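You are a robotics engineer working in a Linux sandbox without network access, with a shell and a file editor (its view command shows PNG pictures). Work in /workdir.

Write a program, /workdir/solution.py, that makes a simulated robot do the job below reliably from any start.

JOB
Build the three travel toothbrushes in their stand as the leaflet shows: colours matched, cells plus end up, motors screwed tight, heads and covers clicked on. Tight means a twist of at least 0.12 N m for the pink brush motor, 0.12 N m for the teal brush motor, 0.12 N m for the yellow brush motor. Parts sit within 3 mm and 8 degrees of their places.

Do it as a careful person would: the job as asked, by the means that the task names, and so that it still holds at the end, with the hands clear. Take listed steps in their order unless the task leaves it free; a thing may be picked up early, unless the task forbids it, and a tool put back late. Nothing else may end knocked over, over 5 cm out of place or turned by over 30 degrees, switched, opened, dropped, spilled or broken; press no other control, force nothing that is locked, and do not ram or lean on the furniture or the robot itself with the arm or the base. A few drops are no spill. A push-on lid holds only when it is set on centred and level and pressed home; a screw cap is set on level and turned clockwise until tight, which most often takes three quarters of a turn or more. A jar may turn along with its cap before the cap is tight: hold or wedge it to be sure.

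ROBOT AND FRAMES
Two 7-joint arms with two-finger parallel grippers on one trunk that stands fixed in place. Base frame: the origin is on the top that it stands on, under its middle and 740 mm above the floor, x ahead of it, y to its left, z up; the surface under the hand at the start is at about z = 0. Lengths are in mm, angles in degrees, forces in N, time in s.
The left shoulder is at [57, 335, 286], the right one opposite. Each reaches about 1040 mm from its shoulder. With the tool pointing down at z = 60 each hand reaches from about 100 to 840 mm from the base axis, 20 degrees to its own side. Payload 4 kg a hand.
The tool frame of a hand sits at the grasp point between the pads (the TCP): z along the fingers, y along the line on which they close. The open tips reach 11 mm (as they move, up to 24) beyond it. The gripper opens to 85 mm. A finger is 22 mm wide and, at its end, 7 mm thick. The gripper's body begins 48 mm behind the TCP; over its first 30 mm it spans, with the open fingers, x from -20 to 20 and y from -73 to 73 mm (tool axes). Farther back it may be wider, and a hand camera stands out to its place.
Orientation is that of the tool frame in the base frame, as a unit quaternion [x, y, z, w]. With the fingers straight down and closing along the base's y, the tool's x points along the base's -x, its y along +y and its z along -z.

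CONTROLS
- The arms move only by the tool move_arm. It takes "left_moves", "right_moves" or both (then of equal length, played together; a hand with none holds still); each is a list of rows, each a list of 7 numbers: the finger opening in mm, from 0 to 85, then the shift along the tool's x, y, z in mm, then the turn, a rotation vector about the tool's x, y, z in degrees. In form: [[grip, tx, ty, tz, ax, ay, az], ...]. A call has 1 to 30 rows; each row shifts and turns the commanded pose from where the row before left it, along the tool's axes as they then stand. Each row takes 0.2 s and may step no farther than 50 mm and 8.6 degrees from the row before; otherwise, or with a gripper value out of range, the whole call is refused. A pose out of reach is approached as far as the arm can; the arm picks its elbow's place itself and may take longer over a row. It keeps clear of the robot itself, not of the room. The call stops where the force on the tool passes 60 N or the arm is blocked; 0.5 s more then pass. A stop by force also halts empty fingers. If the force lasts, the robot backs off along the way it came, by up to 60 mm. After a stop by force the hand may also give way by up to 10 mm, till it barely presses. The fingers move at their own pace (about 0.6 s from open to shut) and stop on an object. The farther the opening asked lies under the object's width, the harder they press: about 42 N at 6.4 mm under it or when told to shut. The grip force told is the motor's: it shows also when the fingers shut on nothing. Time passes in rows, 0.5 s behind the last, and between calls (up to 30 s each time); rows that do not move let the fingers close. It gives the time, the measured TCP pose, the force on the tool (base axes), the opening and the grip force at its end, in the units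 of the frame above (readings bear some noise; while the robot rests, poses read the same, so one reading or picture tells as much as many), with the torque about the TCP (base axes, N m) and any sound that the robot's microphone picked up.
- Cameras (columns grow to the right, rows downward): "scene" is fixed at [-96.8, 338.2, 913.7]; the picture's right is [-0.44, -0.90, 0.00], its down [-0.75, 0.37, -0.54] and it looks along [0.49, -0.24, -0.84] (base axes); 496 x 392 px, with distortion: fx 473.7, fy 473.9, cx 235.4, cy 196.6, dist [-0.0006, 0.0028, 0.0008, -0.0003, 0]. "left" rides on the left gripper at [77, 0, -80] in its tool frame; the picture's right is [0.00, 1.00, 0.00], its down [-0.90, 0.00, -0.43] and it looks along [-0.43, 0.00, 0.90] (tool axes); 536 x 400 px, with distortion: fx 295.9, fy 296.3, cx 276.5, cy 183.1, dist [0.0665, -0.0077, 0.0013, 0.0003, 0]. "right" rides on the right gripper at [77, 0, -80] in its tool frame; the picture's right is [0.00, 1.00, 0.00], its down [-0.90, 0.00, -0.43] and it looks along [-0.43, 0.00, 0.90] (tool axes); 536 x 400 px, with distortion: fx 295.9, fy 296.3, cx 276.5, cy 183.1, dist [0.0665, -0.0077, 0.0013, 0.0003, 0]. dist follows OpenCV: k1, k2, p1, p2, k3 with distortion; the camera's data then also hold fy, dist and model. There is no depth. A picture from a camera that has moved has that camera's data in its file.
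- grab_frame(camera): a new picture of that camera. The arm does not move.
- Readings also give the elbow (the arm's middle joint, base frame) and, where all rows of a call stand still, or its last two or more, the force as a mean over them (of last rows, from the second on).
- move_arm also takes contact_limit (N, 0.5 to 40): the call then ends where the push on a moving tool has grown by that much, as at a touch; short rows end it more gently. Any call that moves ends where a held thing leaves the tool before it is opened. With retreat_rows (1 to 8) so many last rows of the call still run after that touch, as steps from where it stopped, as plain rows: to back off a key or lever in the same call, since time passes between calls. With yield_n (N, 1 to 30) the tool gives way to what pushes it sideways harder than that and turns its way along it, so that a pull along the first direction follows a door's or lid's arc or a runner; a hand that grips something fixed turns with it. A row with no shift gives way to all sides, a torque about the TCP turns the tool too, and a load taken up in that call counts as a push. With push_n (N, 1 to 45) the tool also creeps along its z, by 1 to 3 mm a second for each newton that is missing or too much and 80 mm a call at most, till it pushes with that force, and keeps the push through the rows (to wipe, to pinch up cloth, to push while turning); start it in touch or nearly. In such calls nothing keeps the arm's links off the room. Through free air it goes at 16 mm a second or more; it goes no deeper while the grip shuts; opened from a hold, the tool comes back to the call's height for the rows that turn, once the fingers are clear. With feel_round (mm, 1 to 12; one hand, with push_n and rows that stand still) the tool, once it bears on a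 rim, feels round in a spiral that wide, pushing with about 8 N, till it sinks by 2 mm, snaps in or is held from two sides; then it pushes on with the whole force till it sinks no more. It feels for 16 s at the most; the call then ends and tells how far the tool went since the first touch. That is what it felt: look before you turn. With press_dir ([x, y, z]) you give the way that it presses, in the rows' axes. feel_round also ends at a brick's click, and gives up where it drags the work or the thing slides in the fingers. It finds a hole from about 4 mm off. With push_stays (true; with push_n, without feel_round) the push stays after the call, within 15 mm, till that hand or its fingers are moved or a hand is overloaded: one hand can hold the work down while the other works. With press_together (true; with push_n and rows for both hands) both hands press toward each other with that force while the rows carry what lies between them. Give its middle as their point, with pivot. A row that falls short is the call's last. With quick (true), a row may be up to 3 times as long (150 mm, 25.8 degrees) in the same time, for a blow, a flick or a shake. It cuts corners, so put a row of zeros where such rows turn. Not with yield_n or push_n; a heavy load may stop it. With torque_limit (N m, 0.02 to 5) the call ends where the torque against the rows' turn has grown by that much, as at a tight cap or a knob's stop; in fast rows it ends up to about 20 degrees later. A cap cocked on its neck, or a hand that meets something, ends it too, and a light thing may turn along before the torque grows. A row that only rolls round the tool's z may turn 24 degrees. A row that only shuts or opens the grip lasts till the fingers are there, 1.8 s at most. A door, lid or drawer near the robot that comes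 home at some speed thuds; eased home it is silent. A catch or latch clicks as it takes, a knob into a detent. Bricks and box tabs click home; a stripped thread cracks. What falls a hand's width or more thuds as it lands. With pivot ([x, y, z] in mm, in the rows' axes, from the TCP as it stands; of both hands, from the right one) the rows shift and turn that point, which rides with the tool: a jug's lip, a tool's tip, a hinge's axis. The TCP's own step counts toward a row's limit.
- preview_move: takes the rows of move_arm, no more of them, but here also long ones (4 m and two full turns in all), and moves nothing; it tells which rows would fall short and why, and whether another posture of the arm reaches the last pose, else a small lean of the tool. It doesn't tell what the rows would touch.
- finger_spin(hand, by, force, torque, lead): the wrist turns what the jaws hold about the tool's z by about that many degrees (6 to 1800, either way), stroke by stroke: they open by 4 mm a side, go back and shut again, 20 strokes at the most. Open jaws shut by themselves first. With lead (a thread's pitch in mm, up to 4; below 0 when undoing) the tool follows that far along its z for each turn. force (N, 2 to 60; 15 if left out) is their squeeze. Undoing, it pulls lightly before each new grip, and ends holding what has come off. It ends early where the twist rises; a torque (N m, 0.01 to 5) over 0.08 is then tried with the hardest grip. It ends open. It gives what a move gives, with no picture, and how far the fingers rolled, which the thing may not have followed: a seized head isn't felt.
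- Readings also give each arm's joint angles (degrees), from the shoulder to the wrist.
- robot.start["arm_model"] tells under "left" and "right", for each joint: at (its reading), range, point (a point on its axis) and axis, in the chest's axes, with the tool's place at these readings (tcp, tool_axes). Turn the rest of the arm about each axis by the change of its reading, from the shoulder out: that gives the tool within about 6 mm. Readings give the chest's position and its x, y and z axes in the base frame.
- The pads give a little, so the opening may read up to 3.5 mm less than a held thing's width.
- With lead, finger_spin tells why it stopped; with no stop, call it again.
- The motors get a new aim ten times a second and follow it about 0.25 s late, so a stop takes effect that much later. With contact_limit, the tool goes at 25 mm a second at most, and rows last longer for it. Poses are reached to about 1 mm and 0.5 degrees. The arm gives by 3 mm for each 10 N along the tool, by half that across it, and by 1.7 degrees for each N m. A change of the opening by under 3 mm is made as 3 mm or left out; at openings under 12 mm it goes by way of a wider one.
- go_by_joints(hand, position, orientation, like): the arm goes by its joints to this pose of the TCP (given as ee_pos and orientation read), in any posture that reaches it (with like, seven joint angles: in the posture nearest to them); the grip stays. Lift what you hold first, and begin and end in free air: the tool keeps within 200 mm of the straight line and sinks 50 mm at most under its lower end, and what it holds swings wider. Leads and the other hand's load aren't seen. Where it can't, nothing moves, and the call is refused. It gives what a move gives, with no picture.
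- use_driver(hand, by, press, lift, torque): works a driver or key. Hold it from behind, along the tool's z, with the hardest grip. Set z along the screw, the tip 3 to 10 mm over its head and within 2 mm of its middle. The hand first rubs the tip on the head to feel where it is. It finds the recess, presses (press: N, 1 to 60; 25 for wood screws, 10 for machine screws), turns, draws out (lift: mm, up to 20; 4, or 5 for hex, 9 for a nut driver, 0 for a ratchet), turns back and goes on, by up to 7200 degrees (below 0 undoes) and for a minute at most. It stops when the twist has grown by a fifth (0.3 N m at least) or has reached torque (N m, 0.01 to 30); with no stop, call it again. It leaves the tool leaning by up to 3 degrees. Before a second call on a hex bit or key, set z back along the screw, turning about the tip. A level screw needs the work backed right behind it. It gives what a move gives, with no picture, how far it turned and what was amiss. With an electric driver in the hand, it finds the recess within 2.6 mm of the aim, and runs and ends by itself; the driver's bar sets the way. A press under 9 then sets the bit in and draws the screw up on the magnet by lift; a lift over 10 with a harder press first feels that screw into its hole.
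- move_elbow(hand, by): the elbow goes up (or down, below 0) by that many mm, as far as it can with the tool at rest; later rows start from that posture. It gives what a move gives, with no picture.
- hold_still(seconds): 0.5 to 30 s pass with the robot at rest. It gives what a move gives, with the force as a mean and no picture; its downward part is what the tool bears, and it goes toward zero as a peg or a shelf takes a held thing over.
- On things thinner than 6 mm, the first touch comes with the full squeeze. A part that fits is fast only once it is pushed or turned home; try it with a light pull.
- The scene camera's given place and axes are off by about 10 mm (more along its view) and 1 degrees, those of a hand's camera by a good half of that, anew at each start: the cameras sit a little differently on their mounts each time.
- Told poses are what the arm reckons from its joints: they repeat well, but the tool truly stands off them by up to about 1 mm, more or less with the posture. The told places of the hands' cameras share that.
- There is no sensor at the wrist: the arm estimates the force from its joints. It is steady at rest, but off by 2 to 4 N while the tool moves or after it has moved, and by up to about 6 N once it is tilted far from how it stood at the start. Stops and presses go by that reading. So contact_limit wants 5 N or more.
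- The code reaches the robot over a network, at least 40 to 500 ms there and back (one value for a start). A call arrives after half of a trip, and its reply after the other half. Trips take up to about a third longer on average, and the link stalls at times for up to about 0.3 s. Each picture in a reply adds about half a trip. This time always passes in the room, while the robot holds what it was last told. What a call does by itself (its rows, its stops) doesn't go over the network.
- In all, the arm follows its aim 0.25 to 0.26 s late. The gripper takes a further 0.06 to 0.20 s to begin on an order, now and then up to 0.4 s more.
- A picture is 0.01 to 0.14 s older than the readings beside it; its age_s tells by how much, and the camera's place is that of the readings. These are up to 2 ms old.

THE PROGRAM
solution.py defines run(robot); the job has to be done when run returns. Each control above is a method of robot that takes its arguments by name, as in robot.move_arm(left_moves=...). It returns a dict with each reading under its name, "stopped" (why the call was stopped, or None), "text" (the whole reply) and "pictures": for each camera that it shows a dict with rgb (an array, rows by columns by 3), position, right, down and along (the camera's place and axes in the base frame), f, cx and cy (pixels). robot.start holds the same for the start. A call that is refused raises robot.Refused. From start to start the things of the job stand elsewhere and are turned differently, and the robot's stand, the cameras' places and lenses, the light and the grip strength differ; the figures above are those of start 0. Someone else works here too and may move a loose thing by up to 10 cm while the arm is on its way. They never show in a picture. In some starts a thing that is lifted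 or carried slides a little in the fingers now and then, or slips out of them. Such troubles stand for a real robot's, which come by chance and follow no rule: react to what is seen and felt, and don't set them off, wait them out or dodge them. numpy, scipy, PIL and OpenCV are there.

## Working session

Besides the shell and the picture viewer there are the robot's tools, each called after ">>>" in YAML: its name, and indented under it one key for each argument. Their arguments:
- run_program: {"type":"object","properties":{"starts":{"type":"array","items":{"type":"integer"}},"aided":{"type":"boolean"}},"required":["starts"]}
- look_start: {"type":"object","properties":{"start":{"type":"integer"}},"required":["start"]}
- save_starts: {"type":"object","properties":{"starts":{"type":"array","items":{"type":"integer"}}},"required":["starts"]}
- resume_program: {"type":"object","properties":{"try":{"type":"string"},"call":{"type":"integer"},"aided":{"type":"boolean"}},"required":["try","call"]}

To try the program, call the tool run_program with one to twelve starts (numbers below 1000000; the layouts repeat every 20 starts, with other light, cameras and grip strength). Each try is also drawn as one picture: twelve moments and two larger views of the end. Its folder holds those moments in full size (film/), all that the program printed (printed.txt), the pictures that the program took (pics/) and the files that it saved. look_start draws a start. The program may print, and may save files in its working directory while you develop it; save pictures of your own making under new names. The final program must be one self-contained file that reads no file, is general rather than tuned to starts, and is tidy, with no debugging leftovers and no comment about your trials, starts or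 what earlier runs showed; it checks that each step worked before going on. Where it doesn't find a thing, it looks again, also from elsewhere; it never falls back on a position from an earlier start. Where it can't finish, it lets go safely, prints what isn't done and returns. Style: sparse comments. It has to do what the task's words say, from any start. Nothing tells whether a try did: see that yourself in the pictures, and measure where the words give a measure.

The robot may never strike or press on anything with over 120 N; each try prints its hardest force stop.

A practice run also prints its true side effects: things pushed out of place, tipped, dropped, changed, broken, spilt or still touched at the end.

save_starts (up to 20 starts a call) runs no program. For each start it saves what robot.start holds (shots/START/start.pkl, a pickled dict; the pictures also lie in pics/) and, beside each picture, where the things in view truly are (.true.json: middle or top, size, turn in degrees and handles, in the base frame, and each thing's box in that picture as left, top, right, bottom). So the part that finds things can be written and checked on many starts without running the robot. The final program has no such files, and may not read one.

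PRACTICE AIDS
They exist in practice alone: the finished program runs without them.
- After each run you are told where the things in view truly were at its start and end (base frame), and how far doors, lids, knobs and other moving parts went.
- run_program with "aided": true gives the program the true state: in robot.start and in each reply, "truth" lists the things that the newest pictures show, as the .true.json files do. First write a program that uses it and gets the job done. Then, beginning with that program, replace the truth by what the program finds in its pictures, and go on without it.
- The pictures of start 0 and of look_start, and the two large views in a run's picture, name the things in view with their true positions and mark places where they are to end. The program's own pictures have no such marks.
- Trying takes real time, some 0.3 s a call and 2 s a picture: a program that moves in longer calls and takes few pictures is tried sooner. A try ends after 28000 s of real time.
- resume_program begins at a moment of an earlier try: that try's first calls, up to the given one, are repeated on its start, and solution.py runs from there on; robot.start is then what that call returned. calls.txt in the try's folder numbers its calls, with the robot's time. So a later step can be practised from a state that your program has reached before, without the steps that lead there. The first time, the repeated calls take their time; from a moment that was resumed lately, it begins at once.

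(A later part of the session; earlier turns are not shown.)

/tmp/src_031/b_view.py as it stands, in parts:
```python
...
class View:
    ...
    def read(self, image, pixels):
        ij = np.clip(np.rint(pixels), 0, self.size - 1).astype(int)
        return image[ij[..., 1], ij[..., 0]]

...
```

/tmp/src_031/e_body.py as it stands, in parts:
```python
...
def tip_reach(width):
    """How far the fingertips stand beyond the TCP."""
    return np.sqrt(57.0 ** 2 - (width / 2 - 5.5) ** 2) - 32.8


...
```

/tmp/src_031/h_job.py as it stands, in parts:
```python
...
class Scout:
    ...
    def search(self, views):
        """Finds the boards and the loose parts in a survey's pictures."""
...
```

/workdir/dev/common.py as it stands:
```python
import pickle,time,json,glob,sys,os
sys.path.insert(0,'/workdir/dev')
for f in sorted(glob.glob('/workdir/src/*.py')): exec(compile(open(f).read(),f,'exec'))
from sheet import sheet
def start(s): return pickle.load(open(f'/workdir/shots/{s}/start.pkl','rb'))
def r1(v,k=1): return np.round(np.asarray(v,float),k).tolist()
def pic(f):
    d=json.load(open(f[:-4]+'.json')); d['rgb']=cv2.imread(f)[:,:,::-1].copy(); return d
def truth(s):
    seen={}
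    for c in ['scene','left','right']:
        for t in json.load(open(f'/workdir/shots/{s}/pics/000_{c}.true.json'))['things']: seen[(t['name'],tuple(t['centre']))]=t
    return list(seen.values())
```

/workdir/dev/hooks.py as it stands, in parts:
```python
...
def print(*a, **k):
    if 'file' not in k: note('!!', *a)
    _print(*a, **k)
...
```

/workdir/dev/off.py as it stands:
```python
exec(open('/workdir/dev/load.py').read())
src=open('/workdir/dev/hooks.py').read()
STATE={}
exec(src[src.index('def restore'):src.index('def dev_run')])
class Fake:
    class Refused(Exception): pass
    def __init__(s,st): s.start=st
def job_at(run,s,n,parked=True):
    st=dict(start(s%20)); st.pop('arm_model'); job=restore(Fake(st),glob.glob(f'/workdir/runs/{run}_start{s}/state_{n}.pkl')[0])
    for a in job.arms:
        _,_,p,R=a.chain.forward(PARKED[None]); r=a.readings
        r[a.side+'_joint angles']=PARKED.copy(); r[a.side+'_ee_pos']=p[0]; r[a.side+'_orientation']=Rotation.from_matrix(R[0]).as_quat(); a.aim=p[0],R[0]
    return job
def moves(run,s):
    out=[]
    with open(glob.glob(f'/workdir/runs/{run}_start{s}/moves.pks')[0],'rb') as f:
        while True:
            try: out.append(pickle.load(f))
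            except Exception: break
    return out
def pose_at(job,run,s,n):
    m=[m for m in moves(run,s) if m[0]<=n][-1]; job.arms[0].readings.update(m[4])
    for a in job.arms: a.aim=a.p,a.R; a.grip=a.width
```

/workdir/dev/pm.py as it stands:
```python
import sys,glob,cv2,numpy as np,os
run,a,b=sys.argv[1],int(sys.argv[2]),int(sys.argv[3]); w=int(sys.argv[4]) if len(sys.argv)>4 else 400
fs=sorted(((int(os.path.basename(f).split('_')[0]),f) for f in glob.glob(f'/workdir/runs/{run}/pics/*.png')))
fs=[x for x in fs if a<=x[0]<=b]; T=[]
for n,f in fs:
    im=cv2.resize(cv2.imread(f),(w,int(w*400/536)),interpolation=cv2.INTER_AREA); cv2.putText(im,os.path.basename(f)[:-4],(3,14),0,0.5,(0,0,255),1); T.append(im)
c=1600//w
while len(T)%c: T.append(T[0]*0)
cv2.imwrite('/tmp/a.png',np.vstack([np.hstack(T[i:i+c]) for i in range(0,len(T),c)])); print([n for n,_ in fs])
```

```bash
cd /workdir; python3 dev/pm.py 032_start204 1151 1308 320; sed -n '1135,1262p' runs/032_start204/calls.txt | awk '{printf "%s %s %s; ",$1,$2,substr($4,1,2)}'
```

```text
[1151, 1154, 1157, 1160, 1166, 1168, 1174, 1177, 1181, 1194, 1197, 1201, 1269, 1272, 1275, 1278, 1288, 1290, 1296, 1301, 1304, 1308]
1135 2035.9 gr; 1136 2037.7 mo; 1137 2038.8 mo; 1138 2039.9 mo; 1139 2041.0 mo; 1140 2042.8 mo; 1141 2044.3 mo; 1142 2045.6 mo; 1143 2046.8 mo; 1144 2047.9 mo; 1145 2049.0 mo; 1146 2050.1 mo; 1147 2051.2 mo; 1148 2053.1 mo; 1149 2054.6 mo; 1150 2055.9 mo; 1151 2057.1 mo; 1152 2058.2 mo; 1153 2059.4 mo; 1154 2060.6 mo; 1155 2061.6 mo; 1156 2063.4 mo; 1157 2064.9 mo; 1158 2066.2 mo; 1159 2067.3 mo; 1160 2068.3 mo; 1161 2069.5 mo; 1162 2070.6 mo; 1163 2071.7 mo; 1164 2073.4 mo; 1165 2074.9 mo; 1166 2076.2 mo; 1167 2077.5 mo; 1168 2078.6 mo; 1169 2080.4 mo; 1170 2082.0 mo; 1171 2083.2 mo; 1172 2084.5 mo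; 1173 2085.7 mo; 1174 2086.8 mo; 1175 2087.9 mo; 1176 2089.0 mo; 1177 2090.9 mo; 1178 2092.4 mo; 1179 2093.7 mo; 1180 2095.0 mo; 1181 2096.3 mo; 1182 2097.4 mo; 1183 2098.5 mo; 1184 2099.6 mo; 1185 2101.3 mo; 1186 2102.8 mo; 1187 2104.2 mo; 1188 2105.3 mo; 1189 2106.4 mo; 1190 2107.5 mo; 1191 2116.0 go; 1192 2118.9 go; 1193 2119.8 mo; 1194 2124.8 mo; 1195 2126.4 mo; 1196 2127.7 mo; 1197 2129.0 mo; 1198 2130.9 mo; 1199 2133.1 go; 1200 2137.3 go; 1201 2138.4 mo; 1202 2138.6 gr; 1203 2141.8 go; 1204 2142.9 mo; 1205 2143.1 gr; 1206 2146.3 go; 1207 2147.5 mo; 1208 2147.7 gr; 1209 2153.1 go; 1210 2154.2 mo; 1211 2154.5 gr; 1212 2157.3 go; 1213 2159.5 go; 1214 2160.7 go; 1215 2162.2 mo; 1216 2164.7 mo; 1217 2165.9 mo; 1218 2167.0 mo; 1219 2168.1 mo; 1220 2168.3 gr; 1221 2170.1 mo; 1222 2170.3 gr; 1223 2171.9 mo; 1224 2173.8 mo; 1225 2181.1 go; 1226 2183.2 go; 1227 2184.3 mo; 1228 2184.4 gr; 1229 2186.4 go; 1230 2187.5 mo; 1231 2189.4 go; 1232 2190.5 mo; 1233 2190.7 gr; 1234 2194.2 go; 1235 2195.3 mo; 1236 2195.5 gr; 1237 2197.5 mo; 1238 2199.4 go; 1239 2200.6 mo; 1240 2200.7 gr; 1241 2204.0 go; 1242 2205.1 mo; 1243 2205.3 gr; 1244 2208.7 go; 1245 2209.8 mo; 1246 2210.0 gr; 1247 2214.9 go; 1248 2216.0 mo; 1249 2216.2 gr; 1250 2219.6 go; 1251 2220.7 mo; 1252 2220.9 gr; 1253 2231.4 go; 1254 2232.4 mo; 1255 2232.6 gr; 1256 2235.9 go; 1257 2237.0 mo; 1258 2237.2 gr; 1259 2240.0 go; 1260 2241.5 mo; 1261 2244.4 go; 1262 2245.5 mo; 
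```

View /tmp/a.png

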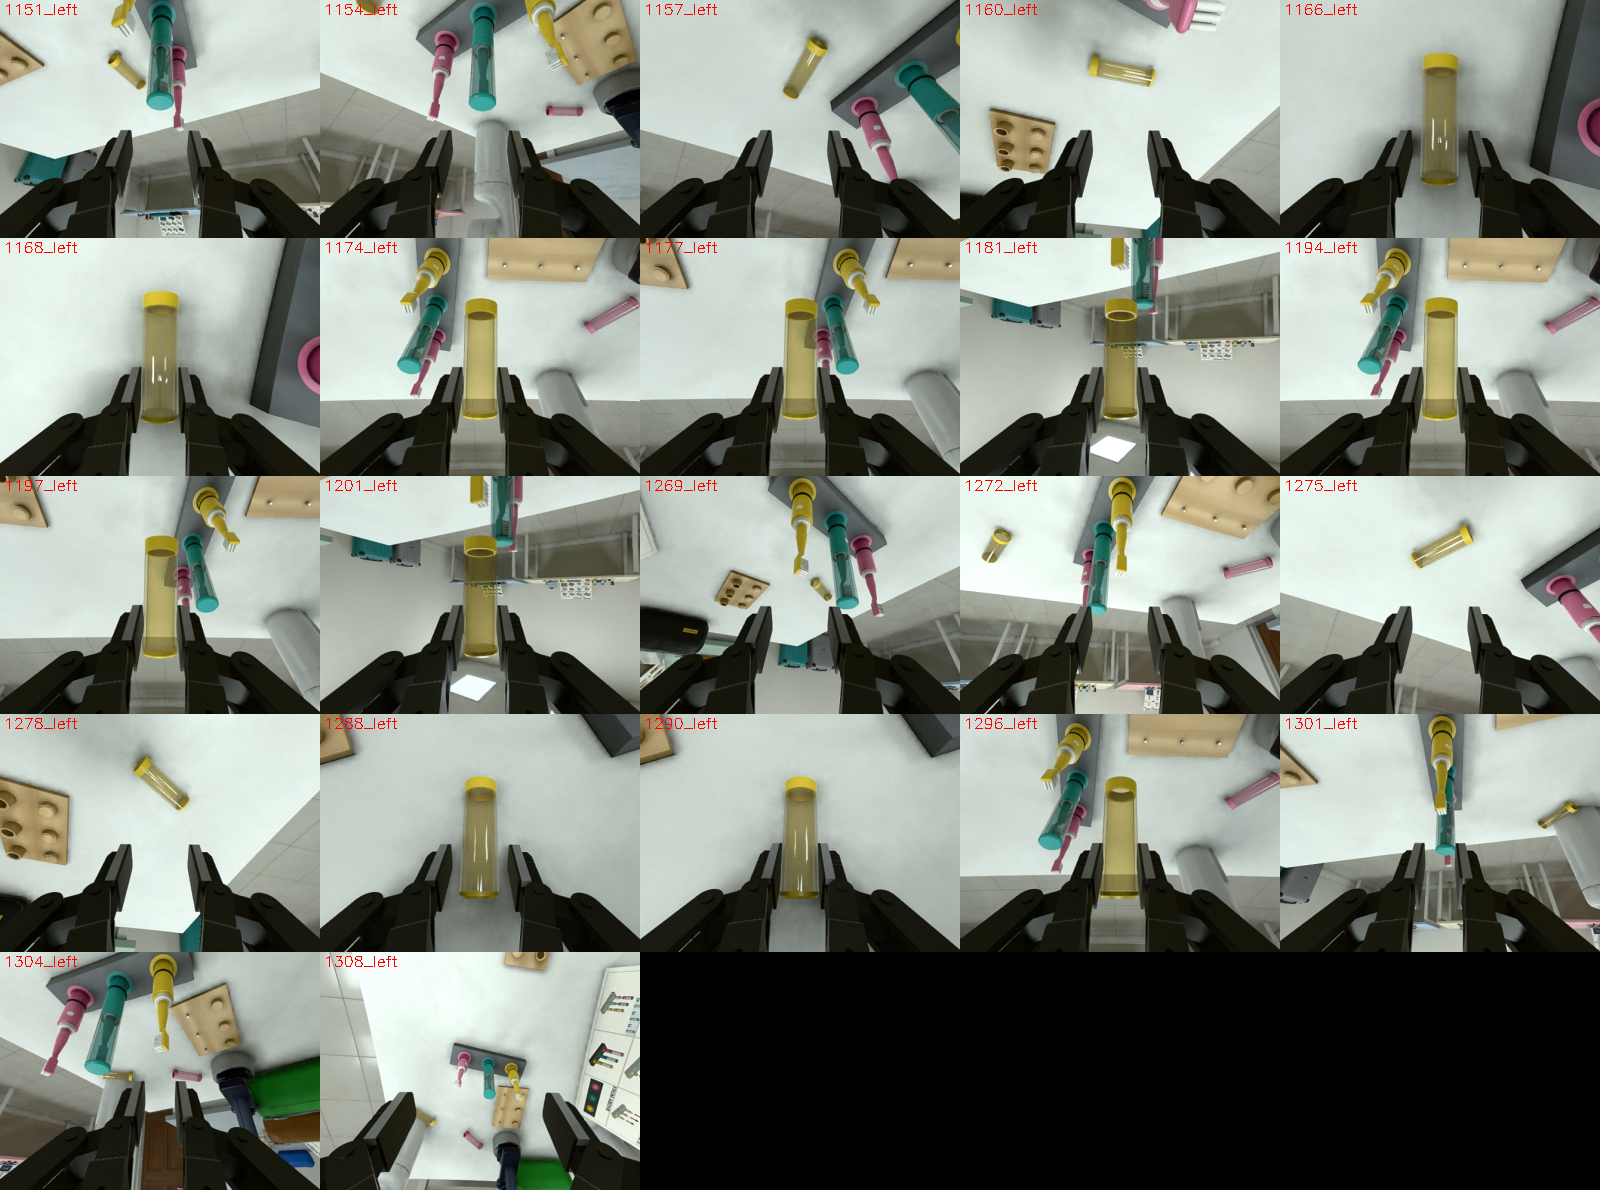

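```bash
cd /workdir; python3 dev/pm.py 032_start205 1344 1430 320
```

```text
[1344, 1347, 1352, 1354, 1361, 1364, 1368, 1371, 1374, 1377, 1380, 1383, 1386, 1391, 1394, 1397, 1401, 1404, 1407, 1410, 1415, 1418, 1422, 1424]
```

View /tmp/a.png

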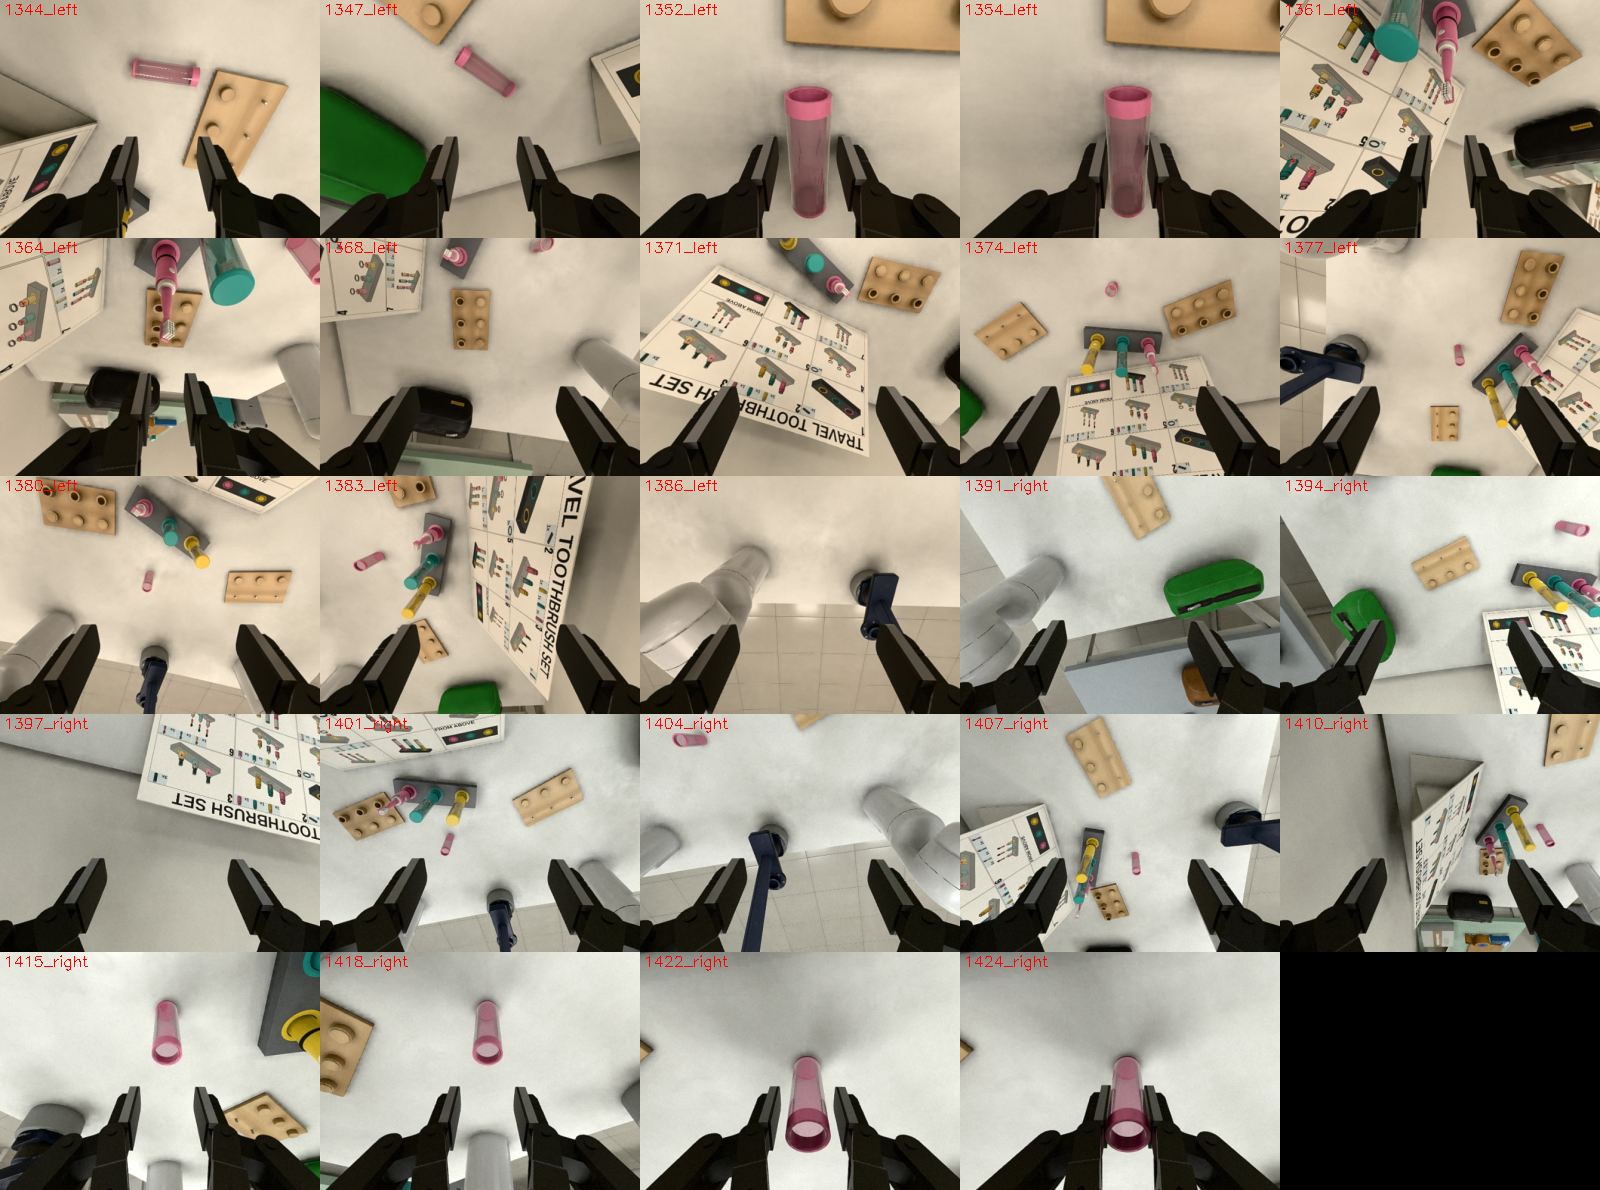

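```bash
cd /workdir; cat > solution.py <<'E'
import numpy as np
from scipy.spatial.transform import Rotation
def run(robot):
    S=dict(robot.start); side='right'
    def show(tag,r,cams=('right',)):
        print(tag,r[side+'_ee_pos'],r[side+'_contact_force'],r[side+'_grip_width'],r['stopped'],[x[:100] for x in r['text'].split('\n') if 'sound' in x or 'heard' in x])
        for c in cams: T=robot.grab_frame(camera=c).get('truth') or []
        print('    ',[(t['name'].split()[-1],t['centre'],t['tilt'],t['yaw']) for t in T if 'pink' in t['name'] and 'cover' not in t['name']])
    R=Rotation.from_quat(S[side+'_orientation']).as_matrix(); print(np.round(R,2).tolist(),S[side+'_joint angles'])
    show('start',S,('right','scene'))
    r=robot.move_arm(right_moves=[[36,0,0,0,0,0,0]]*2); show('open',r,('right','scene'))
    up=(np.array([0,0,16.0])@R).tolist()
    for k in range(5):
        r=robot.move_arm(right_moves=[[36]+up+[0,0,0]]); show('up',r,('right','scene'))
E
```

```text
(no output)
```

>>> resume_program:
  try: "032_start203"
  call: 1000
  aided: true

```text
start 203: the program ran to its end; ended at 1792 s after 20 calls; force stops 0; side effects: tb head pink is still touched; picture: runs/033_start203/film.png
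truly, at the start (base frame, mm): stone toothbrush stand middle [365.0, -114.0, 12.0], turned 0.0 degrees; pink brush handle middle [-46.0, -131.0, 29.0], turned 94.0 degrees; battery cell middle [128.0, 167.0, 25.0], turned 80.0 degrees; black seal ring middle [94.0, -98.0, 19.0], turned 1.0 degrees; teal brush handle middle [413.0, 113.0, 29.0], turned -8.0 degrees; battery cell middle [172.0, -38.0, 33.0], turned 159.0 degrees; black seal ring middle [152.0, -97.0, 19.0], turned 1.0 degrees; yellow brush handle middle [525.0, -192.0, 29.0], turned -78.0 degrees; battery cell middle [371.0, 46.0, 25.0], turned 142.0 degrees; black seal ring middle [210.0, -95.0, 19.0], turned 1.0 degrees; pink brush motor middle [594.0, -109.0, 13.0], turned 168.0 degrees; pink brush head middle [646.0, -26.0, 42.0], turned 1.0 degrees; pink brush cover middle [649.0, -113.0, 13.0], turned 49.0 degrees; teal brush motor middle [795.0, 81.0, 13.0], turned -161.0 degrees; teal brush head middle [704.0, -25.0, 42.0], turned 1.0 degrees; teal brush cover middle [646.0, -208.0, 13.0], turned 16.0 degrees
truly, at the end (base frame, mm): stone toothbrush stand middle [367.0, -114.0, 12.0], turned 0.0 degrees; pink brush handle middle [295.0, -101.0, 104.0], turned -168.0 degrees; black seal ring middle [295.0, -102.0, 121.0], turned 66.0 degrees; teal brush handle middle [367.0, -113.0, 33.0], turned -48.0 degrees; black seal ring middle [438.0, -113.0, 50.0], turned 77.0 degrees; yellow brush handle middle [437.0, -113.0, 33.0], turned -61.0 degrees; battery cell middle [296.0, -101.0, 105.0], turned 128.0 degrees; black seal ring middle [368.0, -113.0, 50.0], turned 14.0 degrees; pink brush motor middle [296.0, -102.0, 155.0], turned 30.0 degrees; pink brush head middle [296.0, -104.0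, 205.0], turned 15.0 degrees; pink brush cover middle [665.0, -100.0, 13.0], turned 47.0 degrees; teal brush motor middle [367.0, -113.0, 83.0], turned 35.0 degrees; teal brush head middle [367.0, -114.0, 134.0], turned 16.0 degrees; teal brush cover middle [646.0, -208.0, 13.0], turned 16.0 degrees; yellow brush motor middle [437.0, -113.0, 83.0], turned -46.0 degrees; yellow brush head middle [588.0, -27.0, 42.0], turned 1.0 degrees
[[0.97, -0.26, 0.02], [-0.26, -0.97, 0.0], [0.02, -0.01, -1.0]] [42.2, 16.5, -0.8, 124.9, 1.3, 37.8, -59.1]
start [296.1, -113.1, 134.5] [1.3, -3.6, 19.3] 12.5 None ['heard: snap']
     [('handle', [296.0, -113.0, 33.0], 0, -170.0), ('motor', [296.0, -113.0, 83.0], 0, 28.0), ('head', [295.0, -113.0, 134.0], 2, 13.0)]
open [296.2, -113.1, 134.4] [0.9, -2.8, -3.3] 36.0 None []
     [('handle', [298.0, -112.0, 35.0], 5, -170.0), ('motor', [298.0, -108.0, 85.0], 5, 28.0), ('head', [298.0, -103.0, 136.0], 5, 13.0)]
up [292.8, -115.5, 141.5] [1.1, -2.5, -4.4] 36.0 None []
     [('handle', [297.0, -112.0, 42.0], 4, -170.0), ('motor', [296.0, -108.0, 92.0], 4, 28.0), ('head', [295.0, -105.0, 142.0], 4, 13.0)]
up [293.1, -114.8, 156.6] [0.5, -3.8, -2.6] 36.0 None []
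     [('handle', [298.0, -102.0, 56.0], 1, -168.0), ('motor', [297.0, -103.0, 106.0], 1, 30.0), ('head', [296.0, -104.0, 157.0], 2, 15.0)]
up [293.0, -114.7, 173.3] [-0.3, -3.1, -1.5] 36.0 None []
     [('handle', [297.0, -102.0, 73.0], 1, -168.0), ('motor', [296.0, -103.0, 123.0], 1, 30.0), ('head', [296.0, -104.0, 174.0], 2, 15.0)]
up [293.0, -114.7, 189.0] [-1.5, -2.3, -2.3] 36.0 None []
     [('handle', [296.0, -102.0, 89.0], 1, -168.0), ('motor', [296.0, -103.0, 139.0], 1, 30.0), ('head', [296.0, -104.0, 190.0], 1, 15.0)]
up [293.4, -114.9, 205.3] [-0.4, -2.5, -2.7] 36.0 None []
     [('handle', [295.0, -101.0, 105.0], 1, -168.0), ('motor', [296.0, -102.0, 155.0], 1, 30.0), ('head', [296.0, -104.0, 206.0], 1, 15.0)]
```

```bash
cd /workdir; ls runs/033_start203/pics | grep png | sort -n | tail -14 | tr '\n' ' '; python3 - <<'E'
import glob,cv2,os,numpy as np
fs=sorted(((int(os.path.basename(f).split('_')[0]),f) for f in glob.glob('/workdir/runs/033_start203/pics/*right.png')))[-7:]
T=[cv2.resize(cv2.imread(f)[170:400,160:390],None,fx=2.3,fy=2.3,interpolation=cv2.INTER_CUBIC) for n,f in (fs[0],fs[1],fs[4])]
cv2.imwrite('/tmp/a.png',np.hstack(T))
E
```

```text
1066_right.png 1067_scene.png 1069_right.png 1070_scene.png 1072_right.png 1073_scene.png 1075_right.png 1076_scene.png 1078_right.png 1079_scene.png 1081_right.png 1082_scene.png 1084_right.png 1085_scene.png 
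```

View /tmp/a.png

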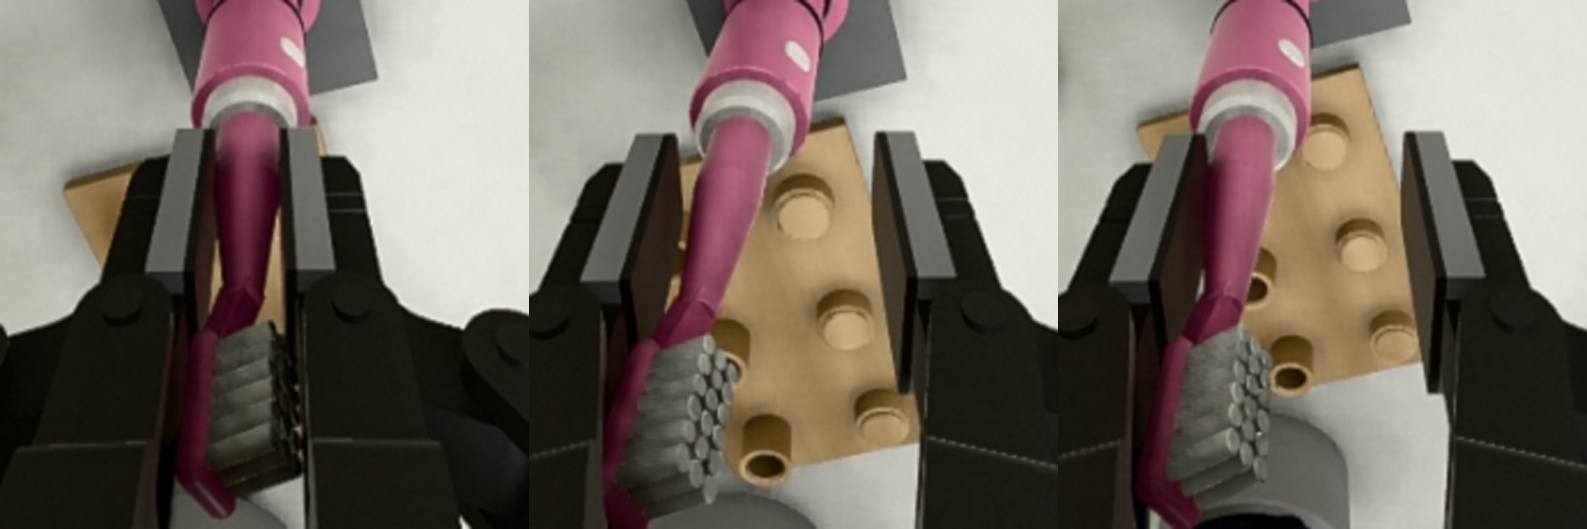

